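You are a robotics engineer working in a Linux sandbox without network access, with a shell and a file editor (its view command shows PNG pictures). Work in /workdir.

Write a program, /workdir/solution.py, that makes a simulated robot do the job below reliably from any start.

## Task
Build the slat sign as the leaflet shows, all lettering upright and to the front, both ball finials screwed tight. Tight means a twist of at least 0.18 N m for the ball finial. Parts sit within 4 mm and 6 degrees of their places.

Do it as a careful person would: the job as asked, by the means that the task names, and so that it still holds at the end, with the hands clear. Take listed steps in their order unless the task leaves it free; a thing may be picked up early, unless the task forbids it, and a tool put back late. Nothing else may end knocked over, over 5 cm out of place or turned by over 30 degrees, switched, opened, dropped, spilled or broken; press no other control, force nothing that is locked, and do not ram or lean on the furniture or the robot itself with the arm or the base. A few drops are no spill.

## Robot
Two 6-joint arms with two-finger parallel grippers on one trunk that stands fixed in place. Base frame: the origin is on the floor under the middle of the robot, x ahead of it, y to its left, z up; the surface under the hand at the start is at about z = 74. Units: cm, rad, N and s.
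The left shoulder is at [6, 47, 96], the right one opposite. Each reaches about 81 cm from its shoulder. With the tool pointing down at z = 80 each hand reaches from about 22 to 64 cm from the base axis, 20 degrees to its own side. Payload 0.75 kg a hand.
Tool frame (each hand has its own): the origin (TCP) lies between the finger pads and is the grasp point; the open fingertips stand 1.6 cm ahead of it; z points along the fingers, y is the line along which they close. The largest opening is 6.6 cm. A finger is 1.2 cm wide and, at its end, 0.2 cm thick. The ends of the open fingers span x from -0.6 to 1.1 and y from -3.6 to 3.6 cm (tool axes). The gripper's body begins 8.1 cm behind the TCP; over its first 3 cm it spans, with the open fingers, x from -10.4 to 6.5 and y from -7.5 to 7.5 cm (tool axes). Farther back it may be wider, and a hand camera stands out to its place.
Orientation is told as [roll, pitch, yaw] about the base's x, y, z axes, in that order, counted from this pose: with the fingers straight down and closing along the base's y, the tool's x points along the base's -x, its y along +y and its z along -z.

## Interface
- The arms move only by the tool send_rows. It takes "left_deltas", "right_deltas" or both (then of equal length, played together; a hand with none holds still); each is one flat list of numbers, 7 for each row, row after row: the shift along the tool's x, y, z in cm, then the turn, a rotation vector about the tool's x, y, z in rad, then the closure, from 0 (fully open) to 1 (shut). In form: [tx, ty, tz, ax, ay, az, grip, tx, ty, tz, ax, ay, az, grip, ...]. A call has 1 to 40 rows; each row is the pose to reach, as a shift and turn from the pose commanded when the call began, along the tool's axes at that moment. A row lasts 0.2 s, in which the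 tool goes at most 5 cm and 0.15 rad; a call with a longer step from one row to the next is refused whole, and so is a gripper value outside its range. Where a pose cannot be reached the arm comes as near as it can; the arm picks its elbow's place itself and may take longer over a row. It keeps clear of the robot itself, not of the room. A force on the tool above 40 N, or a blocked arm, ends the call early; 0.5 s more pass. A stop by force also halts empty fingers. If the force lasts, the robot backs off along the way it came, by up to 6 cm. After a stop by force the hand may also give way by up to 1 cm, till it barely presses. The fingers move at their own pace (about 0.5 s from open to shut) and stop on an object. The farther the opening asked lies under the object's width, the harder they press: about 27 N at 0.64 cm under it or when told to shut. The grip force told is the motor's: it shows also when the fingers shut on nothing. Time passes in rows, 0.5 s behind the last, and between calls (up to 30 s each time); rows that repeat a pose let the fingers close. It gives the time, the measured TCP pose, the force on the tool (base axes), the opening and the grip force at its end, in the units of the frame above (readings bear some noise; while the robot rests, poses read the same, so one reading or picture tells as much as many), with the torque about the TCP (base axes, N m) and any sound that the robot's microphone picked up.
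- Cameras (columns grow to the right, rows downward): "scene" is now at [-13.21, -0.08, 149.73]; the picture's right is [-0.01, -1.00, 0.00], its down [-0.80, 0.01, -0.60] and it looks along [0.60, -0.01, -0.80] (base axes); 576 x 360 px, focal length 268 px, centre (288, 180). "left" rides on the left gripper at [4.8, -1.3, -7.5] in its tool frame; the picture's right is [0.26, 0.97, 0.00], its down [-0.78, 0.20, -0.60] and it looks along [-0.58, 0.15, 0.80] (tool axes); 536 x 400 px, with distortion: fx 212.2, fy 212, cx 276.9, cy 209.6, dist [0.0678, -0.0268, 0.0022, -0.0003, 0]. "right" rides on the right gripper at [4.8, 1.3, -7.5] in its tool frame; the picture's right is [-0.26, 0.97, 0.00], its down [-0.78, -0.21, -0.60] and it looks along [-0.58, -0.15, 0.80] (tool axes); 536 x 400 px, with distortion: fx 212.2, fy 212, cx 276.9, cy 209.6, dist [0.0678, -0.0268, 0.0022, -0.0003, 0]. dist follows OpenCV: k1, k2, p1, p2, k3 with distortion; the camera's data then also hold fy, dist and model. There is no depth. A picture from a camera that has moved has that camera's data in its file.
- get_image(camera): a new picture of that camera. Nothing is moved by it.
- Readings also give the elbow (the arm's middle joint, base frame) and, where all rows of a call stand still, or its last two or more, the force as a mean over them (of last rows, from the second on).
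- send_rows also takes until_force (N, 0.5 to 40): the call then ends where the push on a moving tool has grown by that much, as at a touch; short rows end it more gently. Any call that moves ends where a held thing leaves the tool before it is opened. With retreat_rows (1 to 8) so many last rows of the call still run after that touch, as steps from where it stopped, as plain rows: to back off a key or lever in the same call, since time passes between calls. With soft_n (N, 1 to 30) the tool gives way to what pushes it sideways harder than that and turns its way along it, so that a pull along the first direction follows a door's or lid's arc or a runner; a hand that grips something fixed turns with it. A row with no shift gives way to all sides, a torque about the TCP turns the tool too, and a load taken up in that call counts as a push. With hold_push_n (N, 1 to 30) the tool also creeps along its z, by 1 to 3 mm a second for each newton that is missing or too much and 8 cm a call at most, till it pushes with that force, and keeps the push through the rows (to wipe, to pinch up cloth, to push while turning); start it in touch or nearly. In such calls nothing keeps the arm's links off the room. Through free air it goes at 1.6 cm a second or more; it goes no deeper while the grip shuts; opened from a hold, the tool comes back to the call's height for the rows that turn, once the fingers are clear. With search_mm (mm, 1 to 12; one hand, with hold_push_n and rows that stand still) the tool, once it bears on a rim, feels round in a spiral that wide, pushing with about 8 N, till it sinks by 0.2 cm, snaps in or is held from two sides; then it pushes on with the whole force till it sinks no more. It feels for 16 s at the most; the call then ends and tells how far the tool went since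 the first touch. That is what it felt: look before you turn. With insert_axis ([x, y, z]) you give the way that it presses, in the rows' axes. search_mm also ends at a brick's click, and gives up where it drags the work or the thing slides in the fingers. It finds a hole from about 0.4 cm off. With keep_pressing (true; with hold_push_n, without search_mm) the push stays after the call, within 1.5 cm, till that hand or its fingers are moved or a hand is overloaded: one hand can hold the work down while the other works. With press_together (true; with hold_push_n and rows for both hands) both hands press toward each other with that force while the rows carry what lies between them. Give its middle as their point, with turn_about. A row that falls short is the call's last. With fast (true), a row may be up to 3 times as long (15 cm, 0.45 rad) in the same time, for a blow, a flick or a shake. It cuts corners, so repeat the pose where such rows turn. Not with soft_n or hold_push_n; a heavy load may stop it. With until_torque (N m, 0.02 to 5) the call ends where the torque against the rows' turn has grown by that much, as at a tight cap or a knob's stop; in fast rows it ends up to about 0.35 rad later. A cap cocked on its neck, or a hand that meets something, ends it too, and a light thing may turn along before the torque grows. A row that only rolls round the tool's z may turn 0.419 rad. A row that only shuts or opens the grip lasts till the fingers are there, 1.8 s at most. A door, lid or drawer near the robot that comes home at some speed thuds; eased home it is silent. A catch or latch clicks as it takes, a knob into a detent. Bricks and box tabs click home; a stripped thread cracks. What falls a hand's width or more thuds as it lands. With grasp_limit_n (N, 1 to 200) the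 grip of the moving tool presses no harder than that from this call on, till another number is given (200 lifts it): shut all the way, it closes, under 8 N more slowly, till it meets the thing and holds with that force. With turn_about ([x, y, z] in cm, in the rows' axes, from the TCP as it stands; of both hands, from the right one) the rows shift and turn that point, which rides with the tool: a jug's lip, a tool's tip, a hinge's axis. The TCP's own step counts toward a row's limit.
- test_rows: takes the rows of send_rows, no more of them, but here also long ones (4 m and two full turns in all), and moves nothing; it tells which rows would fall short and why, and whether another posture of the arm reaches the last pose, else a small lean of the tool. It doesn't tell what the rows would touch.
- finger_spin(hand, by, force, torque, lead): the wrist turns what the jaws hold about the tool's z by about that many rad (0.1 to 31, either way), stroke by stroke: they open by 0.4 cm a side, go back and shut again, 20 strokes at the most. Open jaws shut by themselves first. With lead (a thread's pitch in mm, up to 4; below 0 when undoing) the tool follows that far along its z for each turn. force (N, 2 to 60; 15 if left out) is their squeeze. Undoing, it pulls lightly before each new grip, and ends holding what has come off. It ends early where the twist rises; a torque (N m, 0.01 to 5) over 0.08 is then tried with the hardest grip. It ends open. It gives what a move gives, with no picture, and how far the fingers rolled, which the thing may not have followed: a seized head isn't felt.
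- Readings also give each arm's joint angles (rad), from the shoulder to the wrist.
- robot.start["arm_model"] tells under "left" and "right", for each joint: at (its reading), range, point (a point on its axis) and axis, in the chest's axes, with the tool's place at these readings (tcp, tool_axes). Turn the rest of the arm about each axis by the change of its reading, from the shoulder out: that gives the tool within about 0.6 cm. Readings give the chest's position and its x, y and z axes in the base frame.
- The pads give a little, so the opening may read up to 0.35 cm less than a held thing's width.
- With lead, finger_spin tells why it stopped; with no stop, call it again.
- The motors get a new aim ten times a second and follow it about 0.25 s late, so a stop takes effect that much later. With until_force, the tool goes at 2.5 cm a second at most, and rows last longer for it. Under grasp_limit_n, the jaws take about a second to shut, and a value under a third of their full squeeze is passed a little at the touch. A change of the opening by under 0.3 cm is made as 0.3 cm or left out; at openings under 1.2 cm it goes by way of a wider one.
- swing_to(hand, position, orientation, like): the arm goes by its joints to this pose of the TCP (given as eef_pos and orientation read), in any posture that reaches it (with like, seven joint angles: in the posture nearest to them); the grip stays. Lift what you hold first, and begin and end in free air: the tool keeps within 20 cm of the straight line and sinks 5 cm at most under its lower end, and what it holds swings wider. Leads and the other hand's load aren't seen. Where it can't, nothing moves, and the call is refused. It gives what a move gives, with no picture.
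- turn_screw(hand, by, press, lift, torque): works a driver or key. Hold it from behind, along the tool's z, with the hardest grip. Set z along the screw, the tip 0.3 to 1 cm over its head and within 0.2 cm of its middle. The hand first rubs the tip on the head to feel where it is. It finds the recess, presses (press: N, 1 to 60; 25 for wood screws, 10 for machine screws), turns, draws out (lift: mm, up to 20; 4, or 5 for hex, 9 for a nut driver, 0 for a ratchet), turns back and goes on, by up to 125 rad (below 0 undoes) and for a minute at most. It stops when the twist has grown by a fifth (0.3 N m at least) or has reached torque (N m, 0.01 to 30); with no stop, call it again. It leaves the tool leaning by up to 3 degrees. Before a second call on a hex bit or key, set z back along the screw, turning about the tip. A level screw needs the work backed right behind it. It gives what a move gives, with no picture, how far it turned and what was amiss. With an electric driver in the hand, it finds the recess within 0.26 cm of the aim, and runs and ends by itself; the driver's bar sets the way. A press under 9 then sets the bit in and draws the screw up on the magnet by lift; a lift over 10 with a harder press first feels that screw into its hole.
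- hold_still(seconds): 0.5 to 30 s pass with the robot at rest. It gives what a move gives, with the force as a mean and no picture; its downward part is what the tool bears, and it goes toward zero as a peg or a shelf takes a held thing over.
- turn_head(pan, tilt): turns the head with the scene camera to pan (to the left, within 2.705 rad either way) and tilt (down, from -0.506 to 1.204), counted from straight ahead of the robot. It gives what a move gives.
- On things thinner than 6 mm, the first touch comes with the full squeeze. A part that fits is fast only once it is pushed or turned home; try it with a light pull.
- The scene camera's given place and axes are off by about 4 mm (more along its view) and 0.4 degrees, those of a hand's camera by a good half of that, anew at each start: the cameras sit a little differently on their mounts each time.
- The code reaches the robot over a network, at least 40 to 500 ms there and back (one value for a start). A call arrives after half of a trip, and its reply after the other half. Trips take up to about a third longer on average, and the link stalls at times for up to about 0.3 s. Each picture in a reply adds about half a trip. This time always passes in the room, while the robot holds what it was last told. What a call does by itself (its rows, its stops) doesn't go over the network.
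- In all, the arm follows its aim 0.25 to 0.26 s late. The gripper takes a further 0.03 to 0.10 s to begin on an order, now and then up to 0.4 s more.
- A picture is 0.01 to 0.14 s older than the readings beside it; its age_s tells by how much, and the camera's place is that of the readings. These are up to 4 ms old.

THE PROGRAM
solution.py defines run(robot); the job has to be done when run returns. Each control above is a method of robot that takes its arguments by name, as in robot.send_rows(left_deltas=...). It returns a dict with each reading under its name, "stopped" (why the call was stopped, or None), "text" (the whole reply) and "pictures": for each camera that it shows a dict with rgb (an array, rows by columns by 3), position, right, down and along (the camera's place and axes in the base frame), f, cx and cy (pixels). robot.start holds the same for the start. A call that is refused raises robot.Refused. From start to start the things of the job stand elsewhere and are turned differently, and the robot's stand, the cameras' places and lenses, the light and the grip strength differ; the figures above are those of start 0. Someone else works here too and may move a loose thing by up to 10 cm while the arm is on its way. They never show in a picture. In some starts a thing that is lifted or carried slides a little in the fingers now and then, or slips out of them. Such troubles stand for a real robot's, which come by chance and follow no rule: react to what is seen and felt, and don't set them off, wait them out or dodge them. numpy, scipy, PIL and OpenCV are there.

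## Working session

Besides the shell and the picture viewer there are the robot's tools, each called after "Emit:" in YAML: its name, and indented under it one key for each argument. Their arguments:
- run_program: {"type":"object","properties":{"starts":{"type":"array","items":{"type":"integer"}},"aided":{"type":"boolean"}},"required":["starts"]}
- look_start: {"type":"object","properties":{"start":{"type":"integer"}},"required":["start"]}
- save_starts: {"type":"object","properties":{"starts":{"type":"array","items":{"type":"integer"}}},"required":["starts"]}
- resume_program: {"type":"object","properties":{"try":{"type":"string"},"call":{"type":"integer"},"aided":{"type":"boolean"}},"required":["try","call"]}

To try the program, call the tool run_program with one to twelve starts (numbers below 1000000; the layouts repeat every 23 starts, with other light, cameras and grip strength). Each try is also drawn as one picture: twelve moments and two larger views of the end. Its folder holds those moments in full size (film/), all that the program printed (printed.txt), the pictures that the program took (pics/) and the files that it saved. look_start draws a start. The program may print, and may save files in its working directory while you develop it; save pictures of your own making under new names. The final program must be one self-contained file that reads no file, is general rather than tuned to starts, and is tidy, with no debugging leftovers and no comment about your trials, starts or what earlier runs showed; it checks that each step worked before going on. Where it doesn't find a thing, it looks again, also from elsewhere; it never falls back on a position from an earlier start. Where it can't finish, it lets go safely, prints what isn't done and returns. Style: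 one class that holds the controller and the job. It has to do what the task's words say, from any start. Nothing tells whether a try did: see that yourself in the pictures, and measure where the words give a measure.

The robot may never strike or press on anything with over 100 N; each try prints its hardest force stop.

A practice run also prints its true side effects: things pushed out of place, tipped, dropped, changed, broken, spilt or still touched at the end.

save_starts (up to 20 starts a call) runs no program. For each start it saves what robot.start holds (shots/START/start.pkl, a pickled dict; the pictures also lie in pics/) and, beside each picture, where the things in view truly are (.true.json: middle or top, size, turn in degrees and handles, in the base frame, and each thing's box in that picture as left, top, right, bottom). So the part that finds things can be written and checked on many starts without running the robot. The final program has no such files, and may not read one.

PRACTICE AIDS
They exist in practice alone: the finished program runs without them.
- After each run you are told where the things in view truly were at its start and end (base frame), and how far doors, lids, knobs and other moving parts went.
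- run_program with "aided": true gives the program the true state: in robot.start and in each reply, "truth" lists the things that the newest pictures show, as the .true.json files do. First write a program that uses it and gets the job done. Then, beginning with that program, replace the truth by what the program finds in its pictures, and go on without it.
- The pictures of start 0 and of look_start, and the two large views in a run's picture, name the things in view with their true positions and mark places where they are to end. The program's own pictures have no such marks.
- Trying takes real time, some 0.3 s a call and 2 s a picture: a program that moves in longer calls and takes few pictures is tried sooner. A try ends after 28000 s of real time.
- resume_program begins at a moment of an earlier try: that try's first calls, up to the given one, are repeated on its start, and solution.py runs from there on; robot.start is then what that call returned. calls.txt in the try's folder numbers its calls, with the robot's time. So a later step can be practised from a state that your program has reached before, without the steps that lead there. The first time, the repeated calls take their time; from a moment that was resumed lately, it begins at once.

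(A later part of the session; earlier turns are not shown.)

```bash
cd /workdir && wc -l src/* && ls tools tmp | head -120
```

```text
   72 src/00_head.py
  137 src/10_geo.py
  193 src/20_shapes.py
   44 src/25_holds.py
  227 src/30_vision.py
  177 src/40_frames.py
  244 src/45_look.py
  216 src/50_move.py
   42 src/55_find.py
  157 src/57_handle.py
  112 src/60_haul.py
  266 src/70_job.py
 1887 total
tmp:
a.png
an.py
b.png
b1.pkl
b1.py
b2.py
c.png
c1.py
c2.py
col.py
d.png
det.py
det2.py
dm.py
e1.py
e2.py
e3.py
e4.py
e5.py
e6.py
e7.py
e8.py
e9.py
first.py
full.py
gap.py
h1.py
k1.py
k2.py
lay.py
layouts.pkl
m.png
m1.py
m2.py
m3.py
m4.py
m5.py
m6.py
o0.txt
o1.txt
p1.py
p2.py
p3.py
p4.py
poses_040_start1.pkl
poses_040_start13.pkl
poses_040_start15.pkl
poses_040_start5.pkl
poses_040_start6.pkl
q1.py
q2.py
q3.py
q4.py
reach.py
rep.py
s1.py
site.py
tops.png
x1.py
x2.py
x3.py
x4.py
x5.py
x6.py
xr.py

tools:
att.sh
base.py
build.py
calls.py
d.sh
dbg.sh
dev.py
dims.py
harness.py
kin.py
lib.py
mont.py
ov.py
replay.py
res.sh
showlog.py
sub.py
```

```bash
cd /workdir && cat src/00_head* src/10_geo* src/20_shapes* src/25_holds*
```

```text
"""Builds the slat sign with two arms.

Parts, arms and cameras are frames in one tree, with one joint Gaussian over their errors. Each
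picture corrects it by laying the edges of the parts' known shapes on the edges that show. Moves
are planned in joint space against the same shapes. Units are cm, rad, N and s.
"""
import heapq
import itertools
from types import SimpleNamespace

import cv2
import numpy as np
from scipy.ndimage import map_coordinates
from scipy.optimize import linear_sum_assignment
from scipy.spatial import ConvexHull
from scipy.spatial.transform import Rotation

X, Y, Z = np.eye(3)
DEG = np.pi / 180
TABLE = 74.0

# The arms.
JOINTS = [0, 1, 3, 4, 5, 6]
UPPER_ARM, FOREARM, HAND = np.array([5.95, 0, 30.0]), 30.0, 19.97
LOWEST = np.array([-2.0, -1.7, 0.33, -2.4, 0.22, -2.95])
HIGHEST = np.array([2.0, 1.19, 2.95, 2.4, 2.1, 2.95])
MASSES = np.array([0.79, 0.32, 0.41, 0.115, 0.6])
GIVE = np.array([3, 3, 3, 12, 15, 30]) * 1e-3
STICKING = np.array([5.5, 12, 9, 2, 3, 6]) * 1e-3
WOBBLE = np.array([0.07] * 3 + [0.003] * 3)
SLIP = np.array([0.15, 0.05, 0.15, 0.02, 0.03, 0.008])
SLIDE = np.array([1.3, 0, 1.3, 0, 0.2, 0])
NUDGE = np.array([0.3, 0.3, 0, 0, 0, 0.02])
LEVERS = np.array([45, 45, 35, 18, 20, 10])
OPEN = 6.6
FAR = 10.0
DOWN = np.diag([-1.0, 1.0, -1.0])
TIP = np.array([0.25, 0, 1.6])
LOOKOUTS = (33, 20, 99, 0, 0), (31, 10, 94, -75, 5), (44, 12, 100, -35, 25)

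# The kit, and its order in the leaflet: slats from the bottom up, stars from left to right.
SLATS = ("green", "blue", "white", "yellow", "red")
STARS = ("red", "white", "blue")
FOOT_HEIGHT, POST_X, POST_HEIGHT, TENON, STUD = 3.6, 8.9, 18.7, 2.5, 2.4
BALL, STROKE, TIGHT, AMPLE_TWIST = 2.3 * Z, 5.6, 0.18, 0.26
SLAT_HEIGHT, SPACER_HEIGHT, RAIL_HEIGHT, STAR_PITCH = 2.9, 0.8, 1.4, 4.8

# Where both arms reach the top of the sign from above: the foot's x, y and yaw.
SITE = np.array([30.0, 0.0, -92 * DEG])
CHART_CORNER, CHART_CELL = np.array([21, -27, 0]), np.array([1.5, 1.5, 7.5 * DEG])
HAULS = np.r_[np.outer([3, 1.5], np.exp(2j * np.pi * np.arange(12) / 12)).ravel(), 0]
PIN_PRESS = 8.0

# Colours, as ranges of (brightness, red over green, blue over green), in logs against the table's.
TINTS = {
    "brown": ((-1.3, 0.0, -0.16), (-0.3, 0.28, 0.1)),
    "wood": ((-1.2, -0.05, -0.45), (0.1, 0.25, -0.075)),
    "post": ((-1.4, 0.02, -0.6), (-0.17, 0.3, -0.11)),
    "dark": ((-4, -0.5, -0.35), (-0.62, 0.25, 0.5)),
    "white": ((-0.6, -0.4, 0.05), (1.5, -0.04, 0.34)),
    "red": ((-2.2, 0.33, -0.4), (0.1, 3, 0.5)),
    "green": ((-2.2, -3, -0.45), (0.1, -0.22, 0.15)),
    "blue": ((-2.2, -2, 0.33), (0.2, 0, 3)),
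    "yellow": ((-1.4, -0.15, -3), (0.4, 0.22, -0.36)),
}


def require(condition, trouble):
    if not condition:
        raise RuntimeError(trouble)


# ---------------------------------------------------------------------------------------------
# Poses and kinematics. Most of these functions take stacks of their arguments, too.

def unit(v):
    v = np.asarray(v, float)
    return v / np.maximum(np.linalg.norm(v, axis=-1, keepdims=True), 1e-12)


def length(v):
    return np.linalg.norm(v, axis=-1)


def wrap(angle, period=2 * np.pi):
    return (angle + period / 2) % period - period / 2


def rot(vector):
    """The matrix of a rotation vector."""
    vector = np.asarray(vector, float)
    matrices = Rotation.from_rotvec(vector.reshape(-1, 3)).as_matrix()
    return matrices.reshape(vector.shape + (3,))


def pose(place=(0, 0, 0), axes=np.eye(3)):
    out = np.zeros(np.broadcast_shapes(np.shape(place)[:-1], np.shape(axes)[:-2]) + (4, 4))
    out[..., :3, :3], out[..., :3, 3], out[..., 3, 3] = axes, place, 1
    return out


def shift(x=0.0, y=0.0, z=0.0):
    return pose(np.stack(np.broadcast_arrays(x, y, z), -1))


def turn(axis, angle):
    return pose(axes=rot(np.multiply.outer(angle, axis)))


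def upright(x, y, z, yaw):
    return shift(x, y, z) @ turn(Z, yaw)


def leaning(heading, lean, spin=0.0):
    """A tool that points down, leans toward a heading and is spun about its own axis."""
    return turn(Z, heading) @ turn(Y, -np.asarray(lean)) @ pose(axes=DOWN) @ turn(Z, spin)


def inv(t):
    back = np.swapaxes(t[..., :3, :3], -1, -2)
    return pose(-(back @ t[..., :3, 3:])[..., 0], back)


def apply(t, points):
    return np.asarray(points, float) @ np.swapaxes(t[..., :3, :3], -1, -2) + (
        t[..., None, :3, 3] if t.ndim > 2 else t[:3, 3])


def twist(t):
    """The shift and the rotation vector of a pose."""
    vectors = Rotation.from_matrix(t[..., :3, :3].reshape(-1, 3, 3)).as_rotvec()
    return np.concatenate([t[..., :3, 3], vectors.reshape(t.shape[:-2] + (3,))], -1)


def untwist(v):
    v = np.asarray(v, float)
    return pose(v[..., :3], rot(v[..., 3:]))


def between(a, b, shares):
    """Poses on the straight way from one pose to another."""
    return a @ untwist(np.multiply.outer(shares, twist(inv(a) @ b)))


def screws(t):
    """How the six small motions of a frame look in the base frame."""
    axes = t[:3, :3]
    return np.block([[axes, np.cross(t[:3, 3], axes.T).T], [0 * axes, axes]])


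def yaw_of(t):
    return np.arctan2(t[..., 1, 0], t[..., 0, 0])


def grid(*ranges):
    """All combinations of these values, as one flat array for each range."""
    return [g.ravel() for g in np.meshgrid(*ranges, indexing="ij")]


def joint_axes(side):
    return np.array([-side * Z, Y, Y, -side * Z, Y, -side * Z])


def chain(side, q):
    """The frames of the six joints and of the tool, seen from the shoulder (left: side = 1)."""
    steps = 0 * Z, 0 * Z, UPPER_ARM, FOREARM * Z, 0 * Z, 0 * Z
    frames = [np.eye(4)]
    for step, axis, angle in zip(steps, joint_axes(side), np.moveaxis(q, -1, 0)):
        frames.append(frames[-1] @ pose(step, rot(np.multiply.outer(angle, axis))))
    return np.stack(frames[1:] + [frames[-1] @ shift(z=HAND)], -3)


def joints_for(side, tool):
    """The joint angles, elbow up, for a tool pose seen from the shoulder."""
    x, y, z = np.moveaxis(tool[..., :3, 3] - HAND * tool[..., :3, 2], -1, 0)
    upper, crank = length(UPPER_ARM), np.arctan2(UPPER_ARM[0], UPPER_ARM[2])
    cosine = (x * x + y * y + z * z - upper ** 2 - FOREARM ** 2) / (2 * upper * FOREARM)
    bend, swing = np.arccos(np.clip(cosine, -1, 1)), np.arctan2(y, x)
    lift = np.arctan2(np.hypot(x, y), z) - np.arctan2(np.sin(bend), upper / FOREARM + np.cos(bend))
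    m = inv(turn(Z, swing) @ turn(Y, lift + bend)) @ tool
    return np.stack([-side * swing, lift - crank, bend + crank,
                     -side * np.arctan2(m[..., 1, 2], m[..., 0, 2]),
                     np.arccos(np.clip(m[..., 2, 2], -1, 1)),
                     -side * np.arctan2(m[..., 2, 1], -m[..., 2, 0])], -1)


def leeway(q):
    """How far a posture is from the nearest limit of the range that is used; below 0 beyond it."""
    return np.minimum(q - LOWEST, HIGHEST - q).min(-1)


def joint_screws(side, frames):
    axes = np.einsum("...jab,jb->...ja", frames[..., :6, :3, :3], joint_axes(side))
    return np.concatenate([np.cross(frames[..., :6, :3, 3], axes), axes], -1)


def sag(side, q):
    """How far the arm's own weight turns each of its soft joints."""
    frames = chain(side, q)
    shoulder, elbow, wrist, tool = (frames[..., j, :3, 3] for j in (1, 2, 3, 6))
    middles = np.stack([0.3 * shoulder + 0.7 * elbow, 0.6 * elbow + 0.4 * wrist,
                        0.15 * elbow + 0.85 * wrist, 0.7 * wrist + 0.3 * tool,
                        0.53 * wrist + 0.47 * tool - frames[..., 6, :3, 0]], -2)
    weights = np.outer(MASSES, -9.81 * Z) + 0 * middles
    loads = np.concatenate([weights, np.cross(middles, weights)], -1)
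    carried = np.triu(np.ones((6, 6)))[:, 1:] @ loads
    return GIVE * (joint_screws(side, frames) * carried).sum(-1) / 100


# ---------------------------------------------------------------------------------------------
# Shapes: convex solids that hide and block, balls that fill them, and points on their edges.

def box(low, high):
    return np.array(list(itertools.product(*zip(low, high))), float)


def slab(x, y, low, high):
    """The corners of a box with these half widths."""
    return box((-x, -y, low), (x, y, high))


def edge(a, b, face, other=None, dark=(0, 0, 0), smooth=False, margin=0.12):
    """Points on an edge between two faces.

    `dark` points to its darker side, if that is known. A smooth edge shows only as an outline.
    """
    a, b = np.array(a, float), np.array(b, float)
    span = max(length(b - a) - 2 * margin, length(b - a) / 3)
    count = max(1, round(span / 0.25))
    rows = np.zeros((count, 6, 3))
    rows[:, 0] = (a + b) / 2 + np.outer((np.arange(count) + 0.5) / count - 0.5, unit(b - a) * span)
    rows[:, 1:] = (unit(b - a), unit(face), unit(face if other is None else other), dark,
                   (span / count, smooth, 0))
    return rows


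def lifted(outline, level, axis=2):
    return np.roll(np.c_[outline, np.full(len(outline), level)], axis + 1, 1)


def prism_edges(outline, low, high, axis=2, ends=(-1, 1)):
    """The edges of a counter-clockwise outline that is drawn out along an axis."""
    levels = {-1: lifted(outline, low, axis), 1: lifted(outline, high, axis)}
    along = np.eye(3)[axis]
    sides = np.roll(levels[1], -1, 0) - levels[1]
    normals = np.cross(sides, along)
    out = []
    for i, normal in enumerate(normals):
        if np.cross(normals[i - 1], normal)[axis] > 0:
            out.append(edge(levels[-1][i], levels[1][i], normals[i - 1], normal))
        out += [edge(levels[end][i], levels[end][i] + sides[i], normal, end * along) for end in ends]
    return out


def slab_edges(x, y, low, high, ends=(-1, 1)):
    return prism_edges([(-x, -y), (x, -y), (x, y), (-x, y)], low, high, ends=ends)


def ring(radius, sides, start=0.5):
    angles = (np.arange(sides) + start) * 2 * np.pi / sides
    return np.c_[np.cos(angles), np.sin(angles)] * radius


def hole_edges(x, level, width, sides=4):
    rim = lifted(ring(width / 2 / np.cos(np.pi / sides), sides), 0)
    middle = np.array([x, 0, level])
    return [edge(middle + a, middle + b, Z, dark=-unit(a + b), margin=0.12 * (sides == 4))
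            for a, b in zip(rim, np.roll(rim, -1, 0))]


def lathe(profile, sides=8):
    return np.concatenate([lifted(ring(radius, sides), level) for radius, level in profile])


def lathe_edges(profile, sides=24):
    """The outlines of a round thing, given by (radius, height) from the bottom up."""
    rims = lathe(profile, sides).reshape(-1, sides, 3)
    sideways = np.roll(rims, -1, 1) - rims
    faces = [np.tile(-Z, (sides, 1)), *np.cross(sideways[:-1], np.diff(rims, axis=0)),
             np.tile(Z, (sides, 1))]
    out = []
    for k, i in np.ndindex(len(rims), sides):
        point, above = rims[k, i], faces[k + 1]
        out.append(edge(point, point + sideways[k, i], faces[k][i], above[i], smooth=True, margin=0))
        if k + 1 < len(rims):
            out.append(edge(point, rims[k + 1, i], above[i - 1], above[i], smooth=True, margin=0))
    return out


def balls_in(points):
    """Balls (middle and radius) that fill the box round these points."""
    low, size = points.min(0), np.ptp(points, axis=0)
    counts = np.ceil(size / max(size.min(), 0.9) - 0.25).astype(int).clip(1)
    cells = np.array(list(np.ndindex(*counts))) + 0.5
    return np.c_[low + cells * size / counts, np.full(len(cells), 0.58 * (size / counts).max())]


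def planes_of(points):
    planes = ConvexHull(points).equations
    return planes[np.unique(planes.round(4), axis=0, return_index=True)[1]]


def shape(solids, edges=(), balls=None):
    points = np.concatenate(solids)
    middle = (points.min(0) + points.max(0)) / 2
    planes = [planes_of(s) for s in solids]
    return SimpleNamespace(
        planes=np.concatenate(planes), counts=[len(p) for p in planes], points=points,
        middle=middle, radius=length(points - middle).max(),
        edges=np.concatenate([np.zeros((0, 6, 3)), *edges]),
        balls=np.concatenate([balls_in(s) for s in solids]) if balls is None else np.array(balls))


def foot_shape():
    label = [edge((-6.8, -4.33, z), (6.8, -4.33, z), -Y, dark=(z - 2) * Z) for z in (0.57, 3.05)]
    holes = [e for x in (-POST_X, POST_X) for e in hole_edges(x, FOOT_HEIGHT, 1.6)]
    size = 11.5, 4.28, 0, FOOT_HEIGHT
    return shape([slab(*size)], slab_edges(*size) + holes + label)


def post_shape():
    """Its origin lies where the tenon begins; the groove faces along x."""
    outline = [(-1.2, -1.2), (1.2, -1.2), (1.2, -0.45), (0.4, -0.45), (0.4, 0.45), (1.2, 0.45),
               (1.2, 1.2), (-1.2, 1.2)]
    tenon, stud = (0.77, 0.77, -TENON, 0), [(0.25, POST_HEIGHT), (0.25, POST_HEIGHT + STUD)]
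    solids = [slab(1.2, 1.2, 0, POST_HEIGHT), slab(*tenon), lathe(stud, 4)]
    return shape(solids, prism_edges(outline, 0, POST_HEIGHT) + slab_edges(*tenon, ends=(-1,))
                 + lathe_edges(stud, 12))


def block_shape(x, y, height):
    return shape([slab(x, y, 0, height)], slab_edges(x, y, 0, height))


def rail_shape():
    holes = [e for x in (-STAR_PITCH, 0, STAR_PITCH) for e in hole_edges(x, RAIL_HEIGHT, 0.88)]
    holes += [e for x in (-POST_X, POST_X) for e in hole_edges(x, RAIL_HEIGHT, 0.8, 10)]
    return shape([slab(10.6, 1.2, 0, RAIL_HEIGHT)], slab_edges(10.6, 1.2, 0, RAIL_HEIGHT) + holes)


def finial_shape():
    neck, ball = [(0.87, 0), (0.87, 1.0)], [(0.9, 1.0), (1.39, 1.65), (1.39, 2.55), (0.77, 3.2)]
    return shape([lathe(neck), lathe(ball)], lathe_edges(neck) + lathe_edges(ball),
                 balls=[(0, 0, 0.85, 0.85), (0, 0, 2, 1.4)])


def star_shape():
    """Its origin lies at the top of the hole that its peg stands in."""
    outline = ring(np.tile([[2.2], [1.1]], (5, 1)), 10, start=0) + (1.9, 0)
    rays = [outline[[i - 1, i, i + 1, (i + 5) % 10]] for i in range(0, 10, 2)]
    peg = 0.4, 0.4, -1.1, 0.9
    solids = [np.r_[lifted(ray, -0.4, 1), lifted(ray, 0.4, 1)] for ray in rays] + [slab(*peg)]
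    return shape(solids, prism_edges(outline, -0.4, 0.4, axis=1) + slab_edges(*peg, ends=(-1,)),
                 balls=balls_in(slab(2, 0.4, -1.1, 4.1)))


def rack_shape(rails, height):
    bars = [box((x - 0.45, -9.6, 0), (x + 0.45, 9.6, height)) for x in (-rails, rails)]
    return shape(bars + [slab(rails + 0.45, 9.8, 0, 0.45)])


def leaflet_shape():
    lean = turn(X, -30 * DEG)
    rim = apply(lean, lifted([(0, -21.5), (30.7, -21.5), (30.7, 21.5), (0, 21.5)], 0, axis=1))
    edges = [edge(a, b, -lean[:3, 1], dark=unit((a + b) / 2 - rim.mean(0)))
             for a, b in zip(rim, np.roll(rim, -1, 0))]
    return shape([np.r_[rim, rim + 0.5 * Y]], edges)


def surroundings_shape(left):
    """The space kept clear over the other kits and their leaflets; one kit begins this far left."""
    return shape([box((38, left, 70), (100, 120, 80)), box((74, 33, 70), (100, 120, 106)),
                  box((20, -120, 70), (100, -57, 81)), box((55, -120, 70), (100, -62, 106))], balls=[])


def finger_shape(side):
    """One finger in the tool's axes, with its pad's tip at y = 0."""
    flip = np.array([1, side, 1])
    tip = np.array([(-0.23, 0.03, 1.6), (0.73, 0.03, 1.6), (0.73, 0.19, 1.6), (-0.23, 0.19, 1.6),
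                    (-2.27, 0.58, -4), (1.43, 1.85, -2), (2.0, 0.4, -2), (-1.5, 1.85, -2),
                    (-2.3, 2.3, -4.6)]) * flip
    root = np.array([(x, y, z) for y in (0.3, 2.4) for x, z in
                     [(1.7, -2), (2.9, -3.2), (3, -4.6), (2.3, -7.6), (-2.7, -7.6), (-2.5, -4.6)]])
    pad, outer = flip * (0, -1, -0.1), flip * (0, 1, 0.46)
    edges = [edge(tip[0], tip[4], pad, (-1, 0, 0.36), X, smooth=True),
             edge(tip[2], tip[5], (1, 0, 0.2), outer, side * -Y, smooth=True),
             edge(tip[0], tip[1], pad, Z, -Z, smooth=True)]
    balls = np.array([(0, 0.15, 1.4, 0.2), (0.55, 0.15, 1.4, 0.2), (-0.15, 0.3, 0.9, 0.33),
                      (0.55, 0.3, 0.9, 0.33), (-0.3, 0.52, 0.2, 0.45), (0.6, 0.52, 0.2, 0.45),
                      (-0.5, 0.8, -0.7, 0.6), (0.65, 0.8, -0.7, 0.6), (-0.8, 1.15, -2, 0.85),
                      (1, 1.15, -2, 0.85), (-1.3, 1.4, -4, 1.15), (1.8, 1.4, -4, 1.2),
                      (-1.4, 1.4, -6.3, 1.3), (1.3, 1.4, -6.3, 1.3)]) * (1, side, 1, 1)
    return shape([tip, root * flip], edges, balls)


def hand_shape(side):
    """The gripper's body with its cameras."""
    return shape([box((-3, -7.5, -10.2), (1.7, 7.5, -7.6)), box((-3.8, -3, -21), (2.2, 3, -10)),
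                  box((-10.4, -2.5, -14.2), (-4, 0, -9.8)), box((-10.4, 0, -14.2), (-4, 2.5, -9.8)),
                  box((3.6, -1.6 - 1.3 * side, -10), (6.6, 1.6 - 1.3 * side, -7.1))])



def holds_of(width, opening, lift, xs, zs, sides, leans, tilts=0, beside=False):
    """Ways to take a part, each as three tool poses in its frame that lead up to the grasp.

    The fingertips end at (x, z), and the hand leans about the line along which they close. It may
    also be tilted across that line for the take; the part then turns with the pads. From beside,
    a square part can be held by two corners, too.
    """
    x, z, yaw, lean, tilt = grid(xs, zs, np.arange(sides) * 2 * np.pi / sides,
                                 np.multiply(leans, DEG), np.multiply(tilts, DEG))
    tips, backs = turn(Z, yaw) @ shift(x, 0, z), shift(z=[4.5, 2, 0])
    hands = (shift(0.7 * beside) @ leaning(0, lean) @ pose(-TIP))[:, None]
    ways = hands @ inv(backs) if beside else backs @ hands
    corners = beside * np.abs(np.sin(2 * yaw))
    return SimpleNamespace(
        widths=width * (1 + 0.41 * corners), opening=opening, lift=lift, held=tips[:, None] @ ways,
        taken=(tips @ turn(X, tilt))[:, None] @ ways,
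        costs=0.5 * np.abs(x) + 4 * np.abs(lean) + 30 * np.abs(tilt) + corners * (30 - 19 * lean))


def hauled(place, hole, step):
    """Where the foot (x, y, yaw) gets to when a hole is drawn by a short step, given as x + iy.

    The far end trails. Pushing it ahead is less sure, which the second result puts a price on.
    """
    along = hole * np.exp(1j * place[..., 2])
    swing = np.angle(POST_X + 11.5 + step / along)
    middle = place[..., 0] + 1j * place[..., 1] + step + POST_X * along * (1 - np.exp(1j * swing))
    return (np.stack([middle.real, middle.imag, place[..., 2] + swing], -1),
            np.minimum((step / along).real, 0) ** 2 / 4)


def unrest(places):
    """What it costs to leave the foot at these places."""
    off = np.concatenate([places[..., :2] - SITE[:2], wrap(places[..., 2:] - SITE[2])], -1)
    return length(off / (1.5, 0.7, 3.5 * DEG)) ** 2


def charted(table, places):
    """Reads a table over the foot's places."""
    cells = (places - CHART_CORNER) / CHART_CELL
    cells[..., 2] %= table.shape[2] - 1
    return map_coordinates(table, np.moveaxis(cells, -1, 0), order=1, cval=500)
```

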